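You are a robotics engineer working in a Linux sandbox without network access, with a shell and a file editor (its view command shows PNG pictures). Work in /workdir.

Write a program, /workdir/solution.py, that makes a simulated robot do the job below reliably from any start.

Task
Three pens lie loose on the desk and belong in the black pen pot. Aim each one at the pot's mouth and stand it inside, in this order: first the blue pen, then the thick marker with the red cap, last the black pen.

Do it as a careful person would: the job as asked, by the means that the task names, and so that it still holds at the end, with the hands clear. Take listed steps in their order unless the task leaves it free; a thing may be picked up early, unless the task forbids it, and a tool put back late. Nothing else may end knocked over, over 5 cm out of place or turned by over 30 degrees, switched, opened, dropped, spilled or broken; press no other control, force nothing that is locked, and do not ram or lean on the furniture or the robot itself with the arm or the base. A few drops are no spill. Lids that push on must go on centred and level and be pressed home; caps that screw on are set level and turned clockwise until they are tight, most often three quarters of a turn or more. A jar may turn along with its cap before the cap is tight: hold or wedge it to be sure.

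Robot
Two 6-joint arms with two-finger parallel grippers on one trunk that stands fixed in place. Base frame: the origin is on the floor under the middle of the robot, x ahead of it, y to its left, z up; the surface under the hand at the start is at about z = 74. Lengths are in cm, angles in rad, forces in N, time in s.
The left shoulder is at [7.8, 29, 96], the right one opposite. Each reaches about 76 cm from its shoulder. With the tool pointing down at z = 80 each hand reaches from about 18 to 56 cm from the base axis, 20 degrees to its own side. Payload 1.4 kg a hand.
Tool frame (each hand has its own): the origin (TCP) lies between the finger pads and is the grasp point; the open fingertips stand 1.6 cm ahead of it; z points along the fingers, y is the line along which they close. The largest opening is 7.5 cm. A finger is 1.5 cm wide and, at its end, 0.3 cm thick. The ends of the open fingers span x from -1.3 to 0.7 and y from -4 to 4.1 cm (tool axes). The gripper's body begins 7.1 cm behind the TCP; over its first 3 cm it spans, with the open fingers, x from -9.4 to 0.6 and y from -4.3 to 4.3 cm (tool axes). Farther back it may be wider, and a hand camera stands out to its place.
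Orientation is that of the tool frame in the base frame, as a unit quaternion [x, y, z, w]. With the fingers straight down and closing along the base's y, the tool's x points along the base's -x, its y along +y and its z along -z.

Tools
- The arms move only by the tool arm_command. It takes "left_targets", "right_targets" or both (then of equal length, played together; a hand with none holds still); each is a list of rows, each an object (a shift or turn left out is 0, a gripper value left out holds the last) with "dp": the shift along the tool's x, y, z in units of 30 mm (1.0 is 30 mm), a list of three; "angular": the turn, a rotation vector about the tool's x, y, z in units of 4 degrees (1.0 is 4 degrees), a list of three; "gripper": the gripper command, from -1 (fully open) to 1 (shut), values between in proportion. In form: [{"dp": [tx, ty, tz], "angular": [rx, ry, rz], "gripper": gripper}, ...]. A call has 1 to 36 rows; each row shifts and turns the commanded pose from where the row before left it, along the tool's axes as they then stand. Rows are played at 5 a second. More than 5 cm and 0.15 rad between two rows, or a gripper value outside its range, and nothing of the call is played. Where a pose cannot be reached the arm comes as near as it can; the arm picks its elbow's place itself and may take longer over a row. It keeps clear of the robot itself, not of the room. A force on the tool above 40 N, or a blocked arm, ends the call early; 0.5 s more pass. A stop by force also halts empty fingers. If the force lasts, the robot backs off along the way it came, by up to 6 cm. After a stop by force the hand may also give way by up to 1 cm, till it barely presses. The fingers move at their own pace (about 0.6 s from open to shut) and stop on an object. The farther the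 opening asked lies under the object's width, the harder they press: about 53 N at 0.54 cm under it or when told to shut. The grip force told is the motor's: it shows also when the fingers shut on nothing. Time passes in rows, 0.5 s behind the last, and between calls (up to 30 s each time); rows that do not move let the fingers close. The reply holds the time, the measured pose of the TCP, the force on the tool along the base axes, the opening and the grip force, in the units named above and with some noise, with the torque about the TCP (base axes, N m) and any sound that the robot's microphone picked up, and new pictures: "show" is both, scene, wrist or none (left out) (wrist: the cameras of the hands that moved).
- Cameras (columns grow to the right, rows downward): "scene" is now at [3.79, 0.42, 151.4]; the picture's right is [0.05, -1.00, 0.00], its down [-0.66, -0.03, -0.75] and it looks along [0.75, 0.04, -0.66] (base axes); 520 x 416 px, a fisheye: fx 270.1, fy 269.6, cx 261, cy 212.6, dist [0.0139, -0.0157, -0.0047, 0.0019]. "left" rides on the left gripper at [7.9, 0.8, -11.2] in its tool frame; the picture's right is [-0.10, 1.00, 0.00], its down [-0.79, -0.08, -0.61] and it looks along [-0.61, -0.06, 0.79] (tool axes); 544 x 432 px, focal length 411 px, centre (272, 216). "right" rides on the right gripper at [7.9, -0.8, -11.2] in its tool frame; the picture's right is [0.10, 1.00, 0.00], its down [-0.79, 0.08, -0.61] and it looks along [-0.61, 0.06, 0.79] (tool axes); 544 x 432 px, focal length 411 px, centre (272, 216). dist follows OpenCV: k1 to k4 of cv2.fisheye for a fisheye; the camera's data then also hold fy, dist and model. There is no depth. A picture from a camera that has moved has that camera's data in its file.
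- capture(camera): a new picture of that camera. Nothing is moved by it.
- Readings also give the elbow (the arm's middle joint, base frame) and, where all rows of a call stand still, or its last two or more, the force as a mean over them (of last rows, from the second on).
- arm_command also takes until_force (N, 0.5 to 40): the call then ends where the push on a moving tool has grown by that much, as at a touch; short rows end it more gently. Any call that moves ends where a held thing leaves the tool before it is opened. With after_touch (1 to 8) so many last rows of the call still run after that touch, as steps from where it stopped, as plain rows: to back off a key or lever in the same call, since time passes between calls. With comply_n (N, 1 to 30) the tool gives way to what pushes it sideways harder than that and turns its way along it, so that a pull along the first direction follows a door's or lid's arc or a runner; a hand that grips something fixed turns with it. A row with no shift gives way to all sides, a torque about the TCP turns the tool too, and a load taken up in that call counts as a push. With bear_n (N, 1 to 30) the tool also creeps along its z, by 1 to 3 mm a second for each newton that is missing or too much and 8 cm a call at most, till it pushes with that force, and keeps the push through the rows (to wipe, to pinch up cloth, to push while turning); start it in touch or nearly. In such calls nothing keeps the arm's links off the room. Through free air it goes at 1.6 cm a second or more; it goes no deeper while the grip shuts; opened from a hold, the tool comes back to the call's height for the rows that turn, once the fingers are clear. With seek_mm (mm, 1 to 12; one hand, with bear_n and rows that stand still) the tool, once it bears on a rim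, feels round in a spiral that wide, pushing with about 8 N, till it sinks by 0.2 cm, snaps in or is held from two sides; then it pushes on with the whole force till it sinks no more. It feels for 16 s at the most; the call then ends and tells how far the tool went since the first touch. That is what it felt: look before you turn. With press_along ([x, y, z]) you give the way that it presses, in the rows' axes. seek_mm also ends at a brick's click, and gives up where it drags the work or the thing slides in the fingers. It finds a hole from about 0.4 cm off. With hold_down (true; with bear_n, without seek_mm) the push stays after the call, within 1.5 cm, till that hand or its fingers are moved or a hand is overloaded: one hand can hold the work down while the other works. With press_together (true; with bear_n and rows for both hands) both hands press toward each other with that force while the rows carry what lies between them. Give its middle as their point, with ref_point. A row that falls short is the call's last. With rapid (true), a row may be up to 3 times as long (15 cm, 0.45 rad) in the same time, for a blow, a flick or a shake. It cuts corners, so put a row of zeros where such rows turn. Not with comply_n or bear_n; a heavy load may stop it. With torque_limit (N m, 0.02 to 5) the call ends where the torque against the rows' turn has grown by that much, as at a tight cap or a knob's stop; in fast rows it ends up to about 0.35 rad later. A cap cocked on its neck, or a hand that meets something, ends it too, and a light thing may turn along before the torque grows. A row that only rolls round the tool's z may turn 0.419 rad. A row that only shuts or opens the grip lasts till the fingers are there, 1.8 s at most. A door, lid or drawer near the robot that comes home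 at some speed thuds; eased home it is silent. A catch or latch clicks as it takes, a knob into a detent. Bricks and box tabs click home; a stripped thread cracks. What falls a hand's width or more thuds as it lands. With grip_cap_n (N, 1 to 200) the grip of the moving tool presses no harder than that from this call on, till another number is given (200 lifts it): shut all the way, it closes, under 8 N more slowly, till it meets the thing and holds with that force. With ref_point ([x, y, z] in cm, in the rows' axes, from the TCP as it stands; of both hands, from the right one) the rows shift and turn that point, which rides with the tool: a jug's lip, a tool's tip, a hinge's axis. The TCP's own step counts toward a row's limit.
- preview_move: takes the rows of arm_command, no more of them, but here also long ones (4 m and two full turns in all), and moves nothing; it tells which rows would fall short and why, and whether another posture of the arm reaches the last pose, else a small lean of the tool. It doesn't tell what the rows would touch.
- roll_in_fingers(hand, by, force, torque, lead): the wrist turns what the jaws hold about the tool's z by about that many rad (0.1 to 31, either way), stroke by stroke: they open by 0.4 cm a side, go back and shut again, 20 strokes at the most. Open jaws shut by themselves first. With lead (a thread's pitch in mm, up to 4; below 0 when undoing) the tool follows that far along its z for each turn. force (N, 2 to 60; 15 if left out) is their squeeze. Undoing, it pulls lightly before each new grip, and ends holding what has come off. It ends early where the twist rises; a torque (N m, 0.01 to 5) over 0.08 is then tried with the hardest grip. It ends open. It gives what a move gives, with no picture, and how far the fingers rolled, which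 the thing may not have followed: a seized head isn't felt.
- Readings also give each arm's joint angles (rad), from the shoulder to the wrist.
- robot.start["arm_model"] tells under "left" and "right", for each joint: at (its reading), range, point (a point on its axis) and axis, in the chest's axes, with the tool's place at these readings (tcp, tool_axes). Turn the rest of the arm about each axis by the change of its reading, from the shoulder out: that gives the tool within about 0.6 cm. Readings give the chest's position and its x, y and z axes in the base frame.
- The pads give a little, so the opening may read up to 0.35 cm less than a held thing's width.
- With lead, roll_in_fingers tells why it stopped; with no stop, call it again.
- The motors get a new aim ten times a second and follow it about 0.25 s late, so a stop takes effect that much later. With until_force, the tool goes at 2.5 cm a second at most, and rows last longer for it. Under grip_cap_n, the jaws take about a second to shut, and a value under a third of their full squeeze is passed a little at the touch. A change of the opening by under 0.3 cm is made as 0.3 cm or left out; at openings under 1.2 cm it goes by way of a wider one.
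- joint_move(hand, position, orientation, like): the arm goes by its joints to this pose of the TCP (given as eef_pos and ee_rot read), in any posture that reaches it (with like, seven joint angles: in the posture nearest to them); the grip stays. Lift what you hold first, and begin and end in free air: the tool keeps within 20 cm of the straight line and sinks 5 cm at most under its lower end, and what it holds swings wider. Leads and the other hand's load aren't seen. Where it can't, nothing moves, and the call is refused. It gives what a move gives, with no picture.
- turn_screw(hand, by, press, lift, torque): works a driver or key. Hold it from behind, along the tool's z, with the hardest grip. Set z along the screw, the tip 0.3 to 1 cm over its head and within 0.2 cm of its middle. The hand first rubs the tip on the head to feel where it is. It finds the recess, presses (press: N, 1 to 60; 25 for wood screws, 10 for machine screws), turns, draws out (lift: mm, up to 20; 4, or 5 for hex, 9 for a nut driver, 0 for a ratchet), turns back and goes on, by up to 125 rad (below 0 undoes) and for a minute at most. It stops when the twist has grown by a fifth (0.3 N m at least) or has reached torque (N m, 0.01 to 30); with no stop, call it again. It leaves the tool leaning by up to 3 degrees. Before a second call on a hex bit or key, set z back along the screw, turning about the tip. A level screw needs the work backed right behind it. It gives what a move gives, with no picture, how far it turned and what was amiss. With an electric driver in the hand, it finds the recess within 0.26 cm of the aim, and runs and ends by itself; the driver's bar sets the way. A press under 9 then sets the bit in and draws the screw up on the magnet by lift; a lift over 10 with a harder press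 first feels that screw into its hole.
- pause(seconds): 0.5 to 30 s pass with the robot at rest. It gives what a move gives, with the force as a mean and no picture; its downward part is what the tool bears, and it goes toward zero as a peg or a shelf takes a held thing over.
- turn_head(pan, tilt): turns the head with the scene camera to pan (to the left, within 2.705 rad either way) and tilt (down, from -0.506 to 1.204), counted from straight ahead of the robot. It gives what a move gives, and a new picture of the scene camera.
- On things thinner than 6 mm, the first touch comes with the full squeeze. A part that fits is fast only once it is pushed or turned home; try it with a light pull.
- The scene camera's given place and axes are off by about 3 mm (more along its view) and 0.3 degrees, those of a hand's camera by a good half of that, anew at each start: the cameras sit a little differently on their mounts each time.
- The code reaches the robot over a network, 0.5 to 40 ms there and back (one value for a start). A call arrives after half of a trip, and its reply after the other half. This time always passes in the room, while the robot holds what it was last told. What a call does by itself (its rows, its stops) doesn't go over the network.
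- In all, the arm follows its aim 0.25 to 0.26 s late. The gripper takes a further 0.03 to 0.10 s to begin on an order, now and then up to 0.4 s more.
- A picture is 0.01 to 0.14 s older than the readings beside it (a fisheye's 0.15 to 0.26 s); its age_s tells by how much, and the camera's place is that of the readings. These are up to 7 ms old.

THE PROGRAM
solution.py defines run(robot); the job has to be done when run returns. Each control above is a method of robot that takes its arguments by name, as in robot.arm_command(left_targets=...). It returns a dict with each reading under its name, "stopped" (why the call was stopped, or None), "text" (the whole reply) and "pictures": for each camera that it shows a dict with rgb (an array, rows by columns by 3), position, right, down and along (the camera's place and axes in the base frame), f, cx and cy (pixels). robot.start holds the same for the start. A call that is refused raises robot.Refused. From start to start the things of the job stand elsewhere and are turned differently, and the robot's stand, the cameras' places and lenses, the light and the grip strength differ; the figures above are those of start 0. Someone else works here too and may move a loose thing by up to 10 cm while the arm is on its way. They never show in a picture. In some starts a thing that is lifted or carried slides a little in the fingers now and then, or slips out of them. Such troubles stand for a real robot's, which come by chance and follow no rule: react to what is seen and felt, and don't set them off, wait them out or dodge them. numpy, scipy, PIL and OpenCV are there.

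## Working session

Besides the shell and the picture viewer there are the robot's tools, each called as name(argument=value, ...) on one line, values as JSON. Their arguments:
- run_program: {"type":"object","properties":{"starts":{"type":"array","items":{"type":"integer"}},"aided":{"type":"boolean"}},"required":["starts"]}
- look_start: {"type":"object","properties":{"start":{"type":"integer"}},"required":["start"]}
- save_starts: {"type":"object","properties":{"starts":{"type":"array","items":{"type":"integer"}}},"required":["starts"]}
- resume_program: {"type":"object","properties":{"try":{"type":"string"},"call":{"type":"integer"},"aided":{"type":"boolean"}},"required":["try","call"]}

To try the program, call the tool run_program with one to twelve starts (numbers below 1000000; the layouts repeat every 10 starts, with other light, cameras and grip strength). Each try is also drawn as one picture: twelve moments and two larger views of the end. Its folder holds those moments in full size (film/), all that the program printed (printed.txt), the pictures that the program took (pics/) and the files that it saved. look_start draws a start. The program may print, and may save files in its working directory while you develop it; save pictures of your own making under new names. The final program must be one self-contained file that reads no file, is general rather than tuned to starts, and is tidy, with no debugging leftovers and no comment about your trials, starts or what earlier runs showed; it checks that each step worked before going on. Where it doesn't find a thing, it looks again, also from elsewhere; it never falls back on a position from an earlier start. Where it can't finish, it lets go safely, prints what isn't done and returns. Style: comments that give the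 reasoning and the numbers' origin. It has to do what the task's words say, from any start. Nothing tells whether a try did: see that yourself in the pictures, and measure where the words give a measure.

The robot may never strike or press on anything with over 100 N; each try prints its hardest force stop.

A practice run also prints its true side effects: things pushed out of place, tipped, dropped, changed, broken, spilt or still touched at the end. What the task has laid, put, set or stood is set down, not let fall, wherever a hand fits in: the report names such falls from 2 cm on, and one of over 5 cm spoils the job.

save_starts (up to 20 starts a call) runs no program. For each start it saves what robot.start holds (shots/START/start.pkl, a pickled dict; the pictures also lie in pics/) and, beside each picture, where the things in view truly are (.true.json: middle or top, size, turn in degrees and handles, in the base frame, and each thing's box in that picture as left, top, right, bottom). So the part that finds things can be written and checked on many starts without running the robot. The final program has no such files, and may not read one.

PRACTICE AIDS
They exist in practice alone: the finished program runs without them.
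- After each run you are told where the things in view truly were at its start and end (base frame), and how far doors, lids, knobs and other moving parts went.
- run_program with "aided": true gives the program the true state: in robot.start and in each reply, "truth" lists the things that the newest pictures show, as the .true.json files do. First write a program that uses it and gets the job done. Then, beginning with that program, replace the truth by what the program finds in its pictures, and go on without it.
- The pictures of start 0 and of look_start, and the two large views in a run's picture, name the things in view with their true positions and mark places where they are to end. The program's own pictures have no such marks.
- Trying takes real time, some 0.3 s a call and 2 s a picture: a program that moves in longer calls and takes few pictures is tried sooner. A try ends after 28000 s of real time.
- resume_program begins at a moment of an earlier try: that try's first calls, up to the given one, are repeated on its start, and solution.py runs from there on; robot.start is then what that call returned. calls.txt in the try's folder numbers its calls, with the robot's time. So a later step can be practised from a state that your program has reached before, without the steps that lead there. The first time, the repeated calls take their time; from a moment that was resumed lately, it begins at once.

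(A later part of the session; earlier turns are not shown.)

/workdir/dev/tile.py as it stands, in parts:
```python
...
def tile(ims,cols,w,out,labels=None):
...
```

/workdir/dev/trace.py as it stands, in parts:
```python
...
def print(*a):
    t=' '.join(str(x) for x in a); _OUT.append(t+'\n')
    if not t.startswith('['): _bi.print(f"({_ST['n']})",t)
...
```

```bash
cd /workdir && cmp solution.py dev/final_v1.py && echo same && python3 -m py_compile solution.py && wc -l solution.py && grep -nE "open\(|pickle|truth|imwrite|\.save\(|np\.load" solution.py; cat dev/ends.py; python3 dev/ends.py 017 && cp dev/t.png dev/ends017.png; python3 dev/ends.py 018 && cp dev/t.png dev/ends018.png; ls -la dev/ends01*.png
```

```text
same
1377 solution.py
import sys,glob,cv2,numpy as np
sys.path.insert(0,'/workdir/dev'); from tile import tile
ims=[];names=[]
for d in sorted(glob.glob(f'/workdir/runs/{sys.argv[1]}_*')):
    f=sorted(glob.glob(d+'/pics/*_right.png'))[-1]; im=cv2.imread(f)[30:290,150:410]
    ims.append((255*(im/255)**0.7).astype(np.uint8)); names.append(d.split('_')[-1])
tile(ims,4,330,'/workdir/dev/t.png',names)
-rw-r--r-- 1 agent agent 1707016 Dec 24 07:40 dev/ends017.png
-rw-r--r-- 1 agent agent 1592399 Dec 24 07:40 dev/ends018.png
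```

View /workdir/dev/ends017.png

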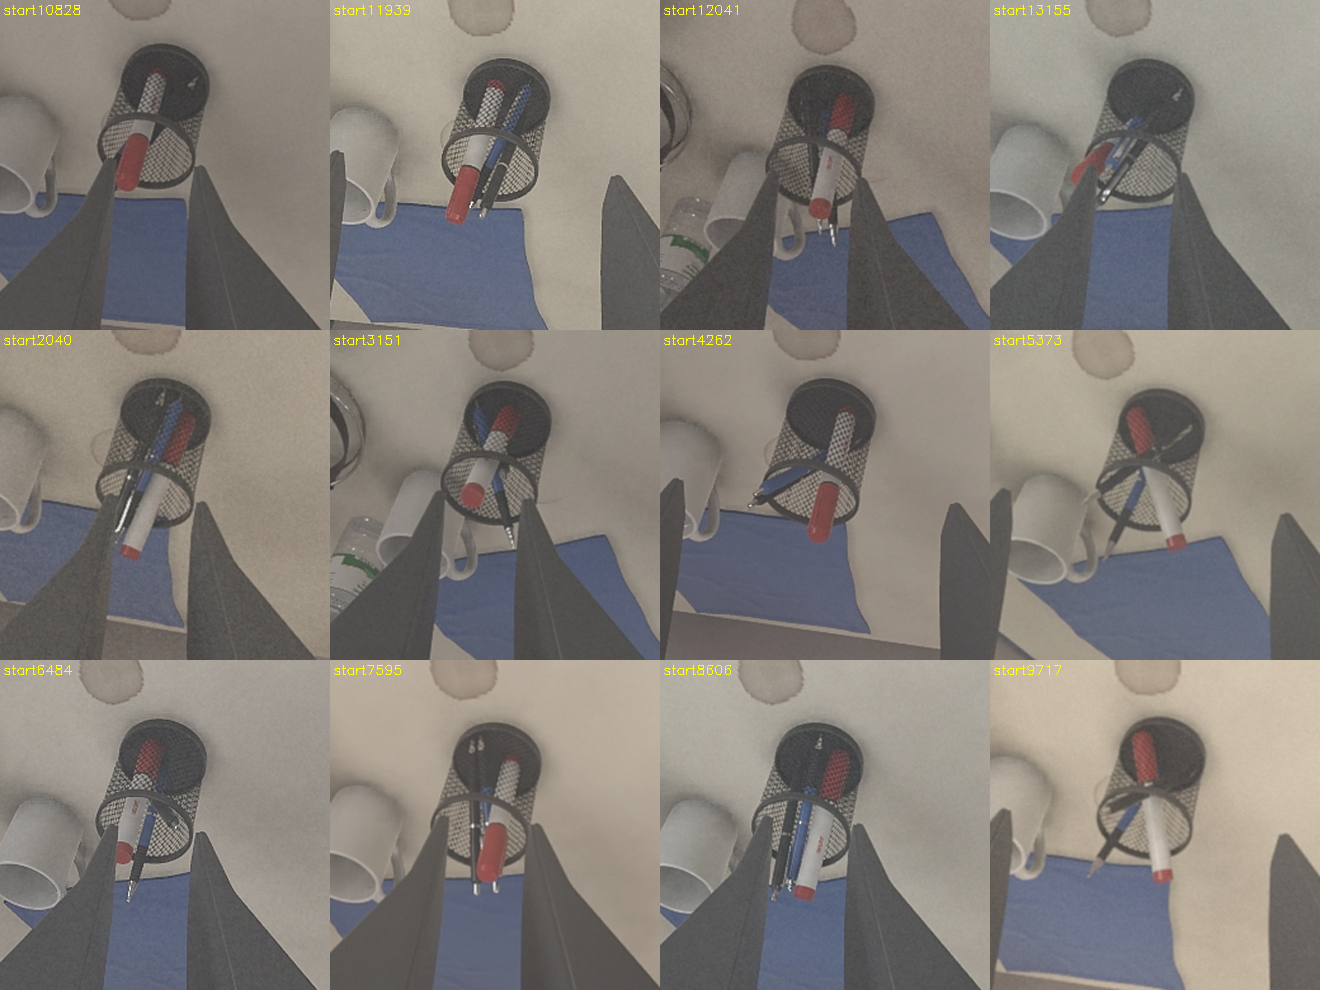

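View /workdir/dev/ends018.png

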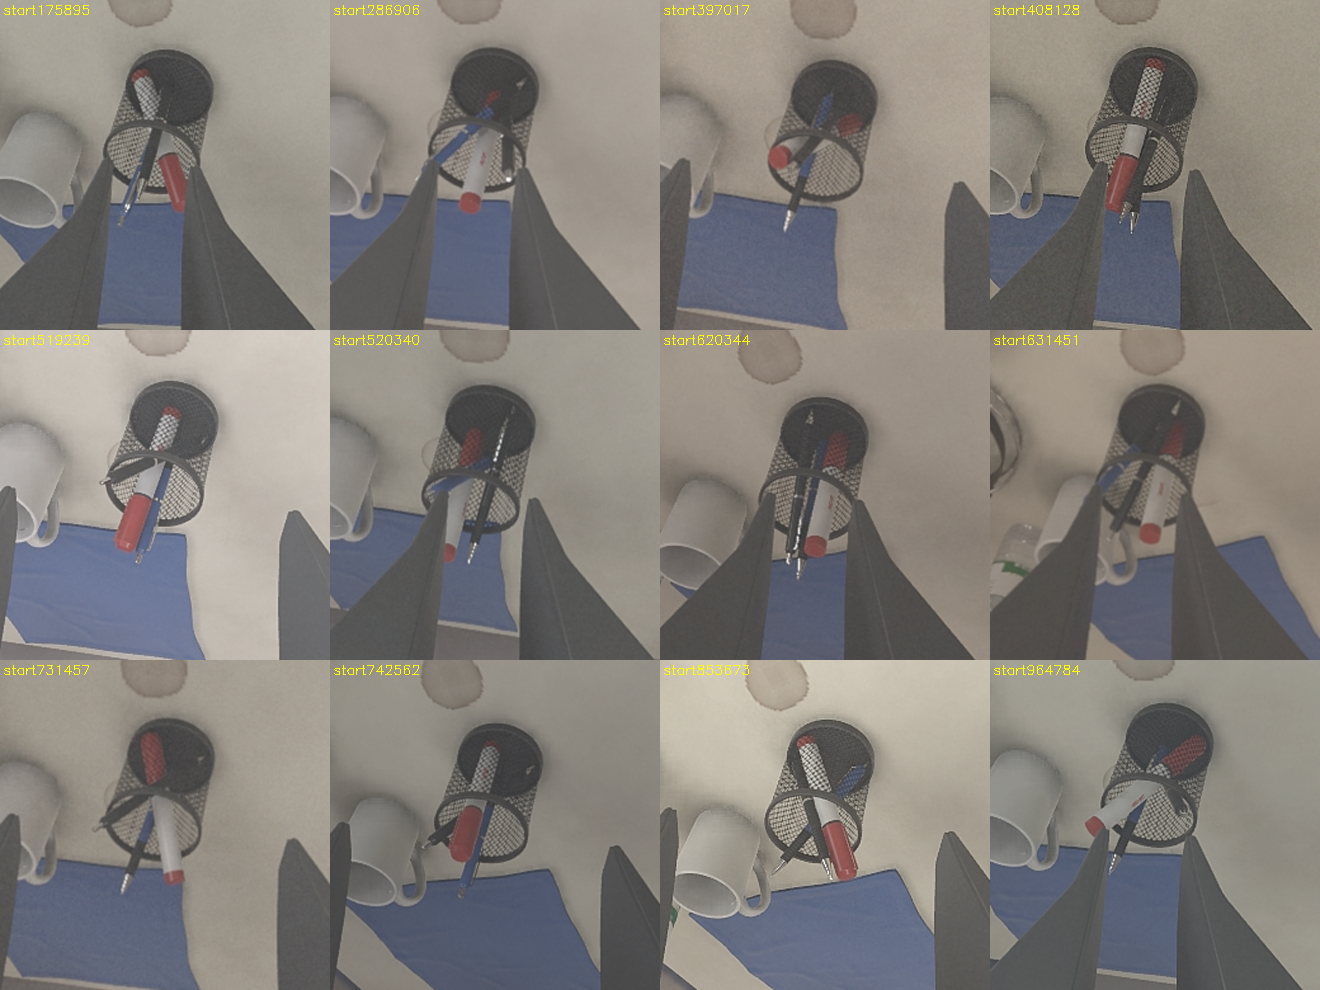

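```bash
cd /workdir && for s in 10828 3151; do d=$(ls -d runs/017_*start$s); echo $d; ls $d; ls $d/film | tail -5; tail -4 $d/printed.txt; done
```

```text
runs/017_start10828
calls.txt
film
film.png
pics
printed.txt
solution.py
07_257s.png
08_288s.png
09_329s.png
10_345s.png
11_376s.png
Looking again: the right arm did not finish a move (stopped in row 7 (right hand): the held thing left the tool; the commanded pose is now the measured one).
All three pens stand in the pot.
runs/017_start3151
calls.txt
film
film.png
pics
printed.txt
solution.py
07_349s.png
08_390s.png
09_426s.png
10_482s.png
11_492s.png
Looking again: the blue pen is no longer where it was seen.
Looking again: the right arm did not finish a move (stopped in row 4 (right hand): the held thing left the tool; the commanded pose is now the measured one).
All three pens stand in the pot.
```

View /workdir/runs/017_start10828/film.png

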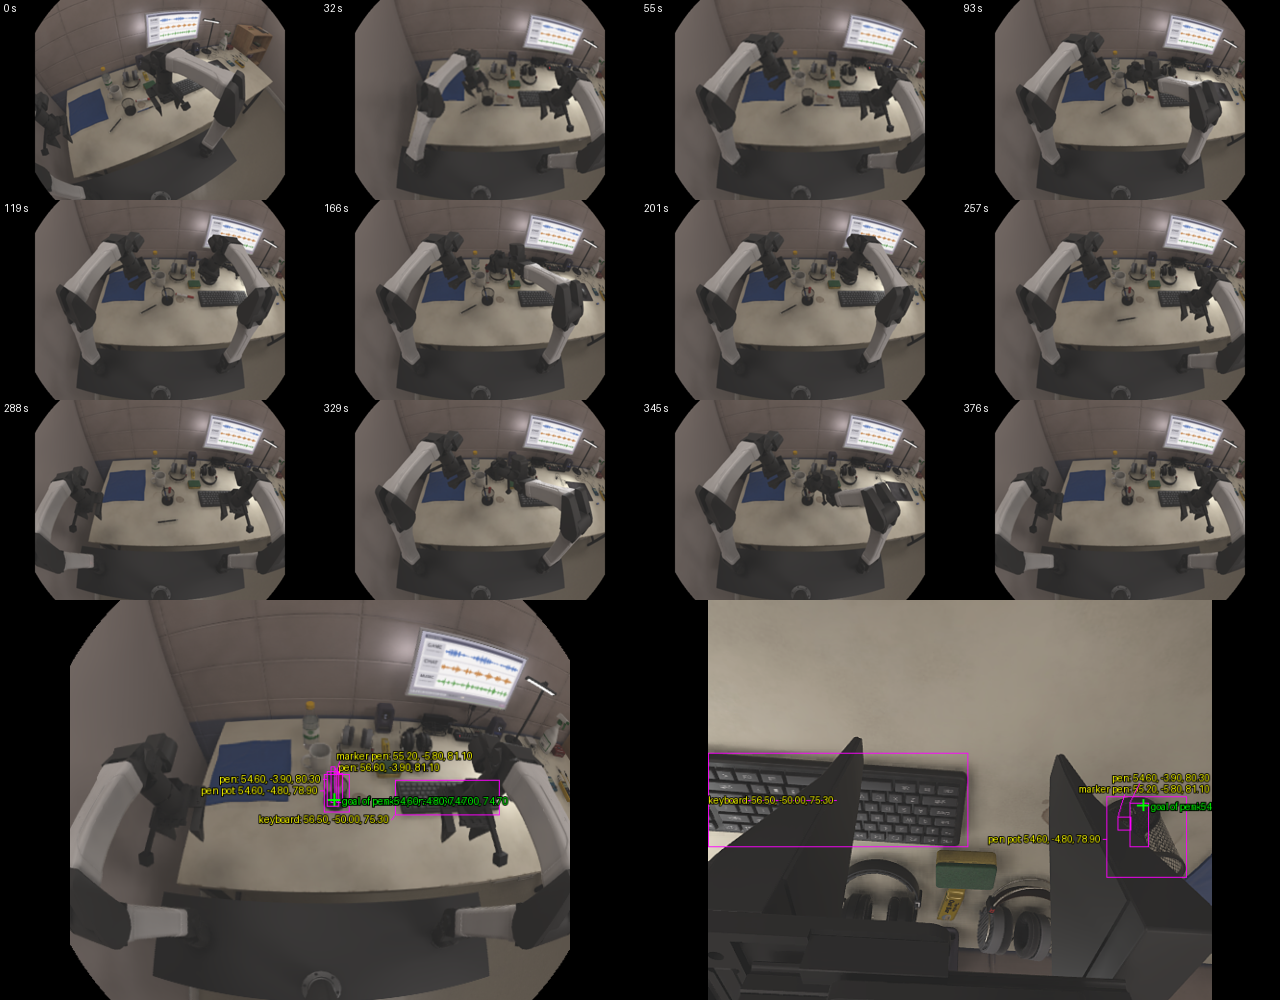

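View /workdir/runs/017_start3151/film.png

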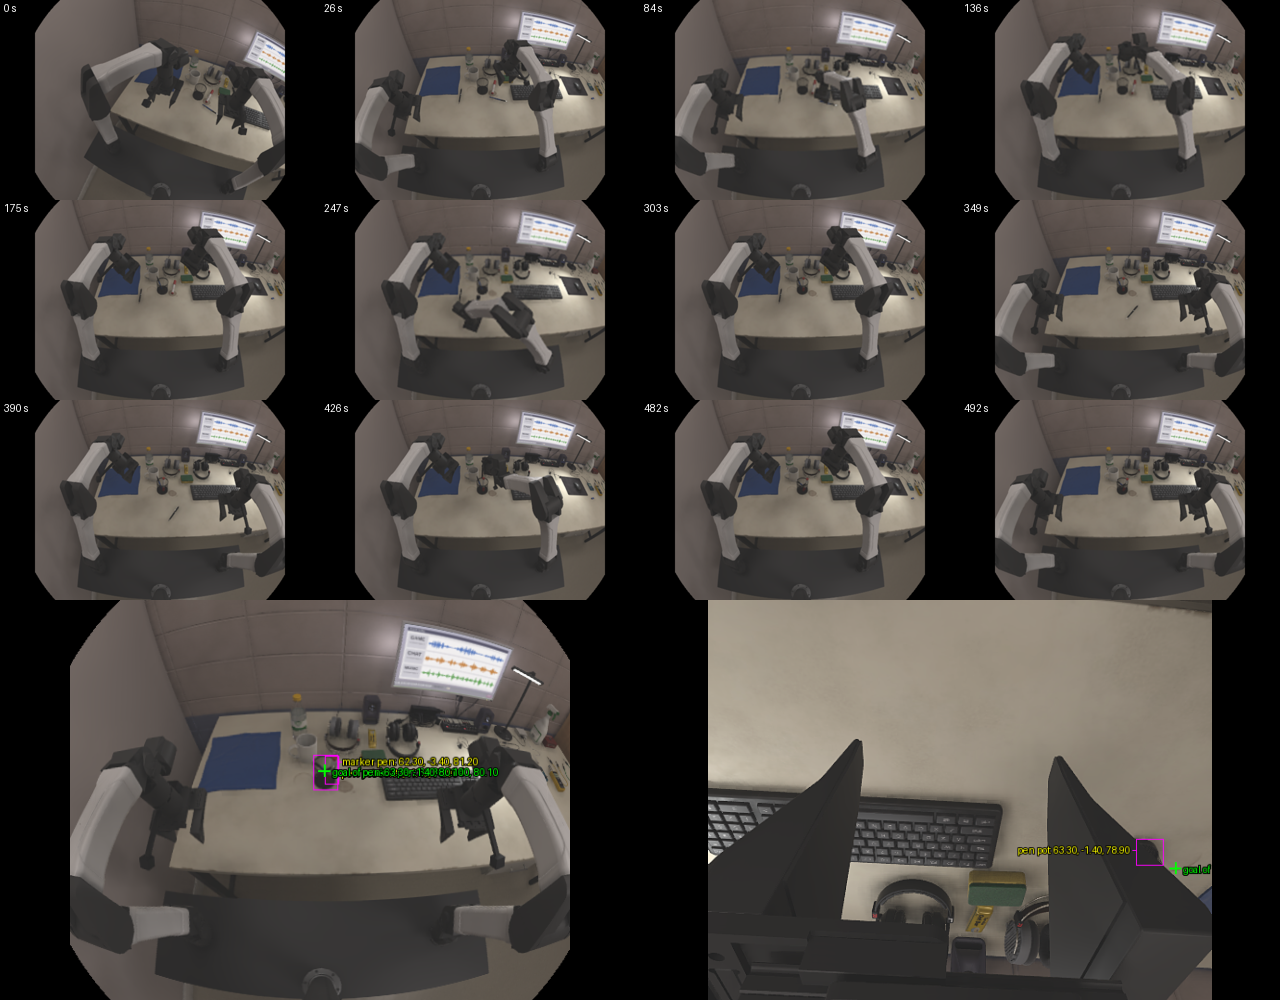

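```bash
cd /workdir && python3 - <<'E'
import glob,cv2,numpy as np,sys
sys.path.insert(0,'dev'); from tile import tile
d='runs/017_start3151'
fs=sorted(glob.glob(d+'/pics/*.png'))[-9:]
ims=[(255*(cv2.imread(f)/255)**0.6).astype(np.uint8) for f in fs]
ims=[cv2.resize(i,(544,432)) for i in ims]
tile(ims,3,544,'dev/last3151.png',[f.split('/')[-1] for f in fs])
print(fs)
E
```

```text
['runs/017_start3151/pics/338_left.png', 'runs/017_start3151/pics/338_scene.png', 'runs/017_start3151/pics/349_left.png', 'runs/017_start3151/pics/349_scene.png', 'runs/017_start3151/pics/370_right.png', 'runs/017_start3151/pics/370_scene.png', 'runs/017_start3151/pics/371_left.png', 'runs/017_start3151/pics/371_scene.png', 'runs/017_start3151/pics/375_scene.png']
```

View /workdir/dev/last3151.png

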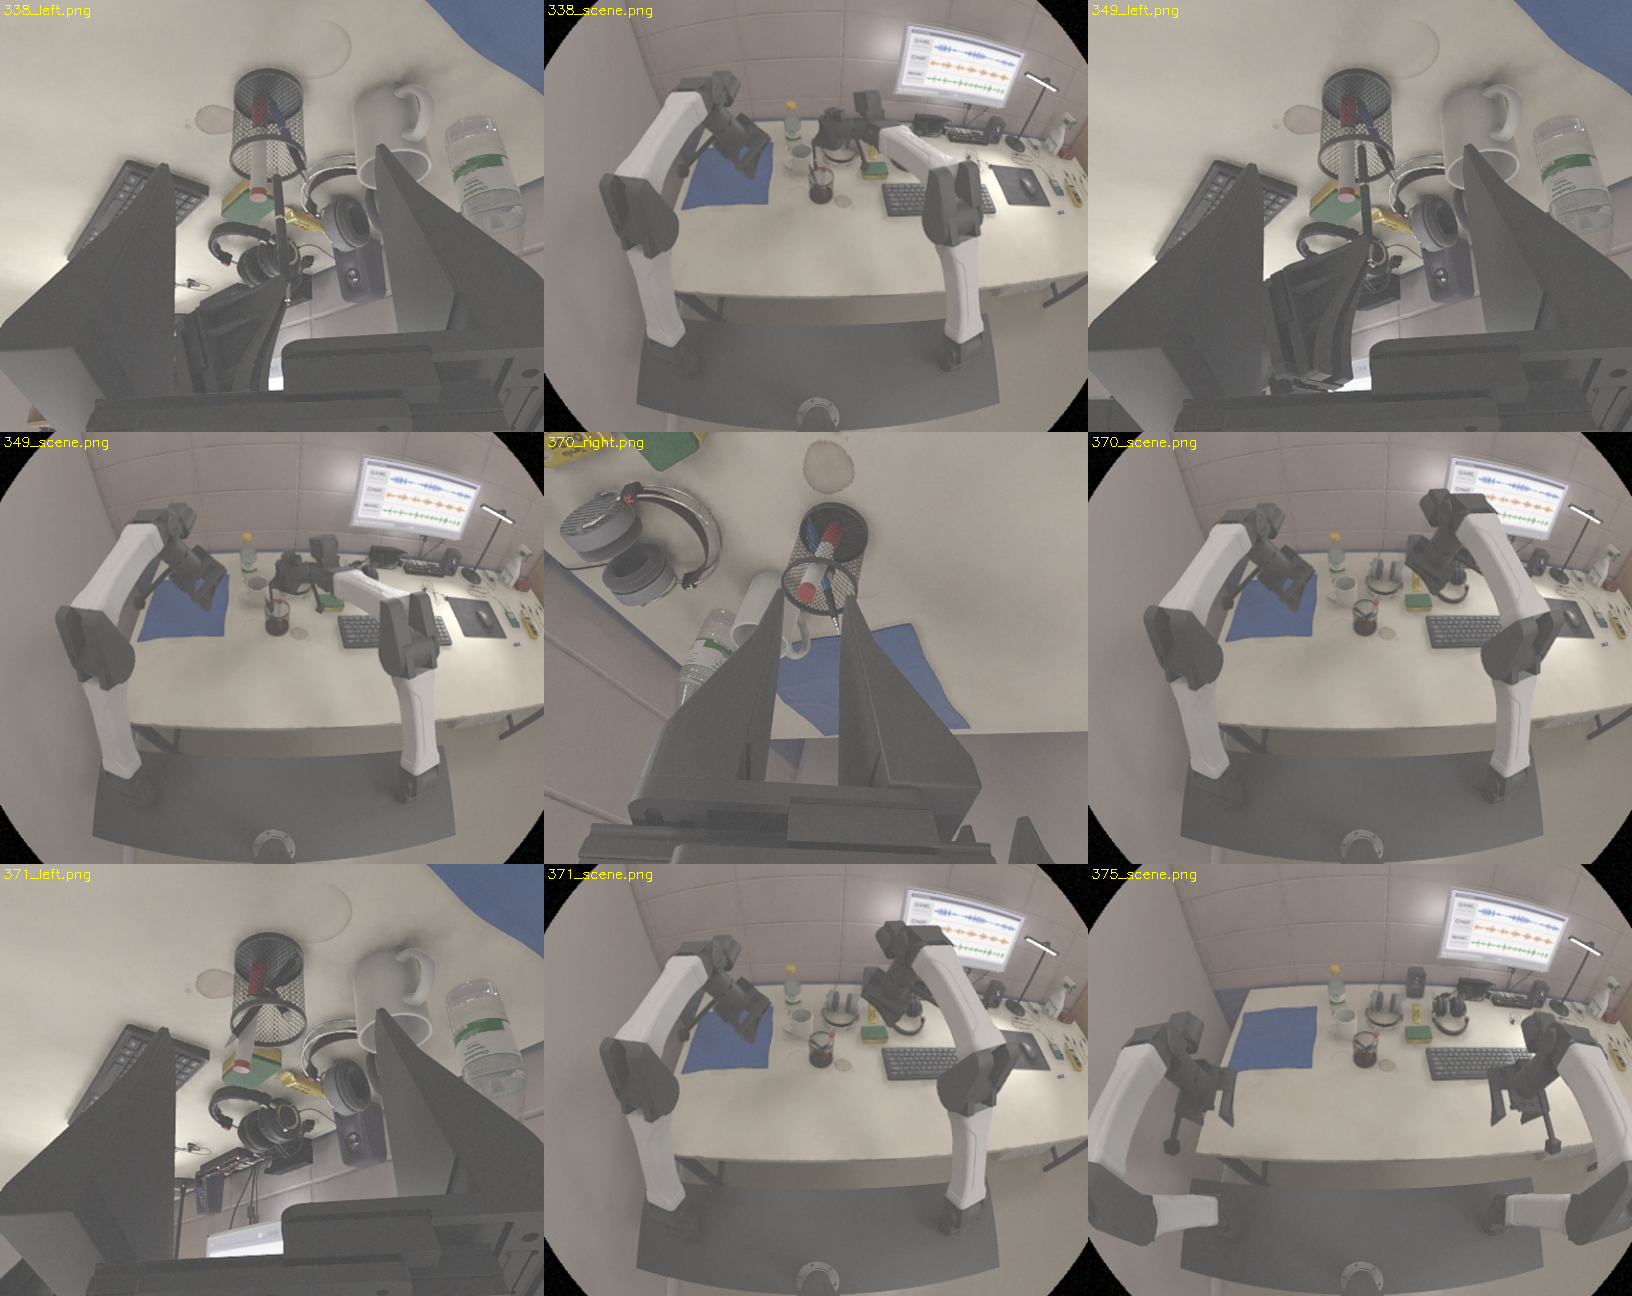

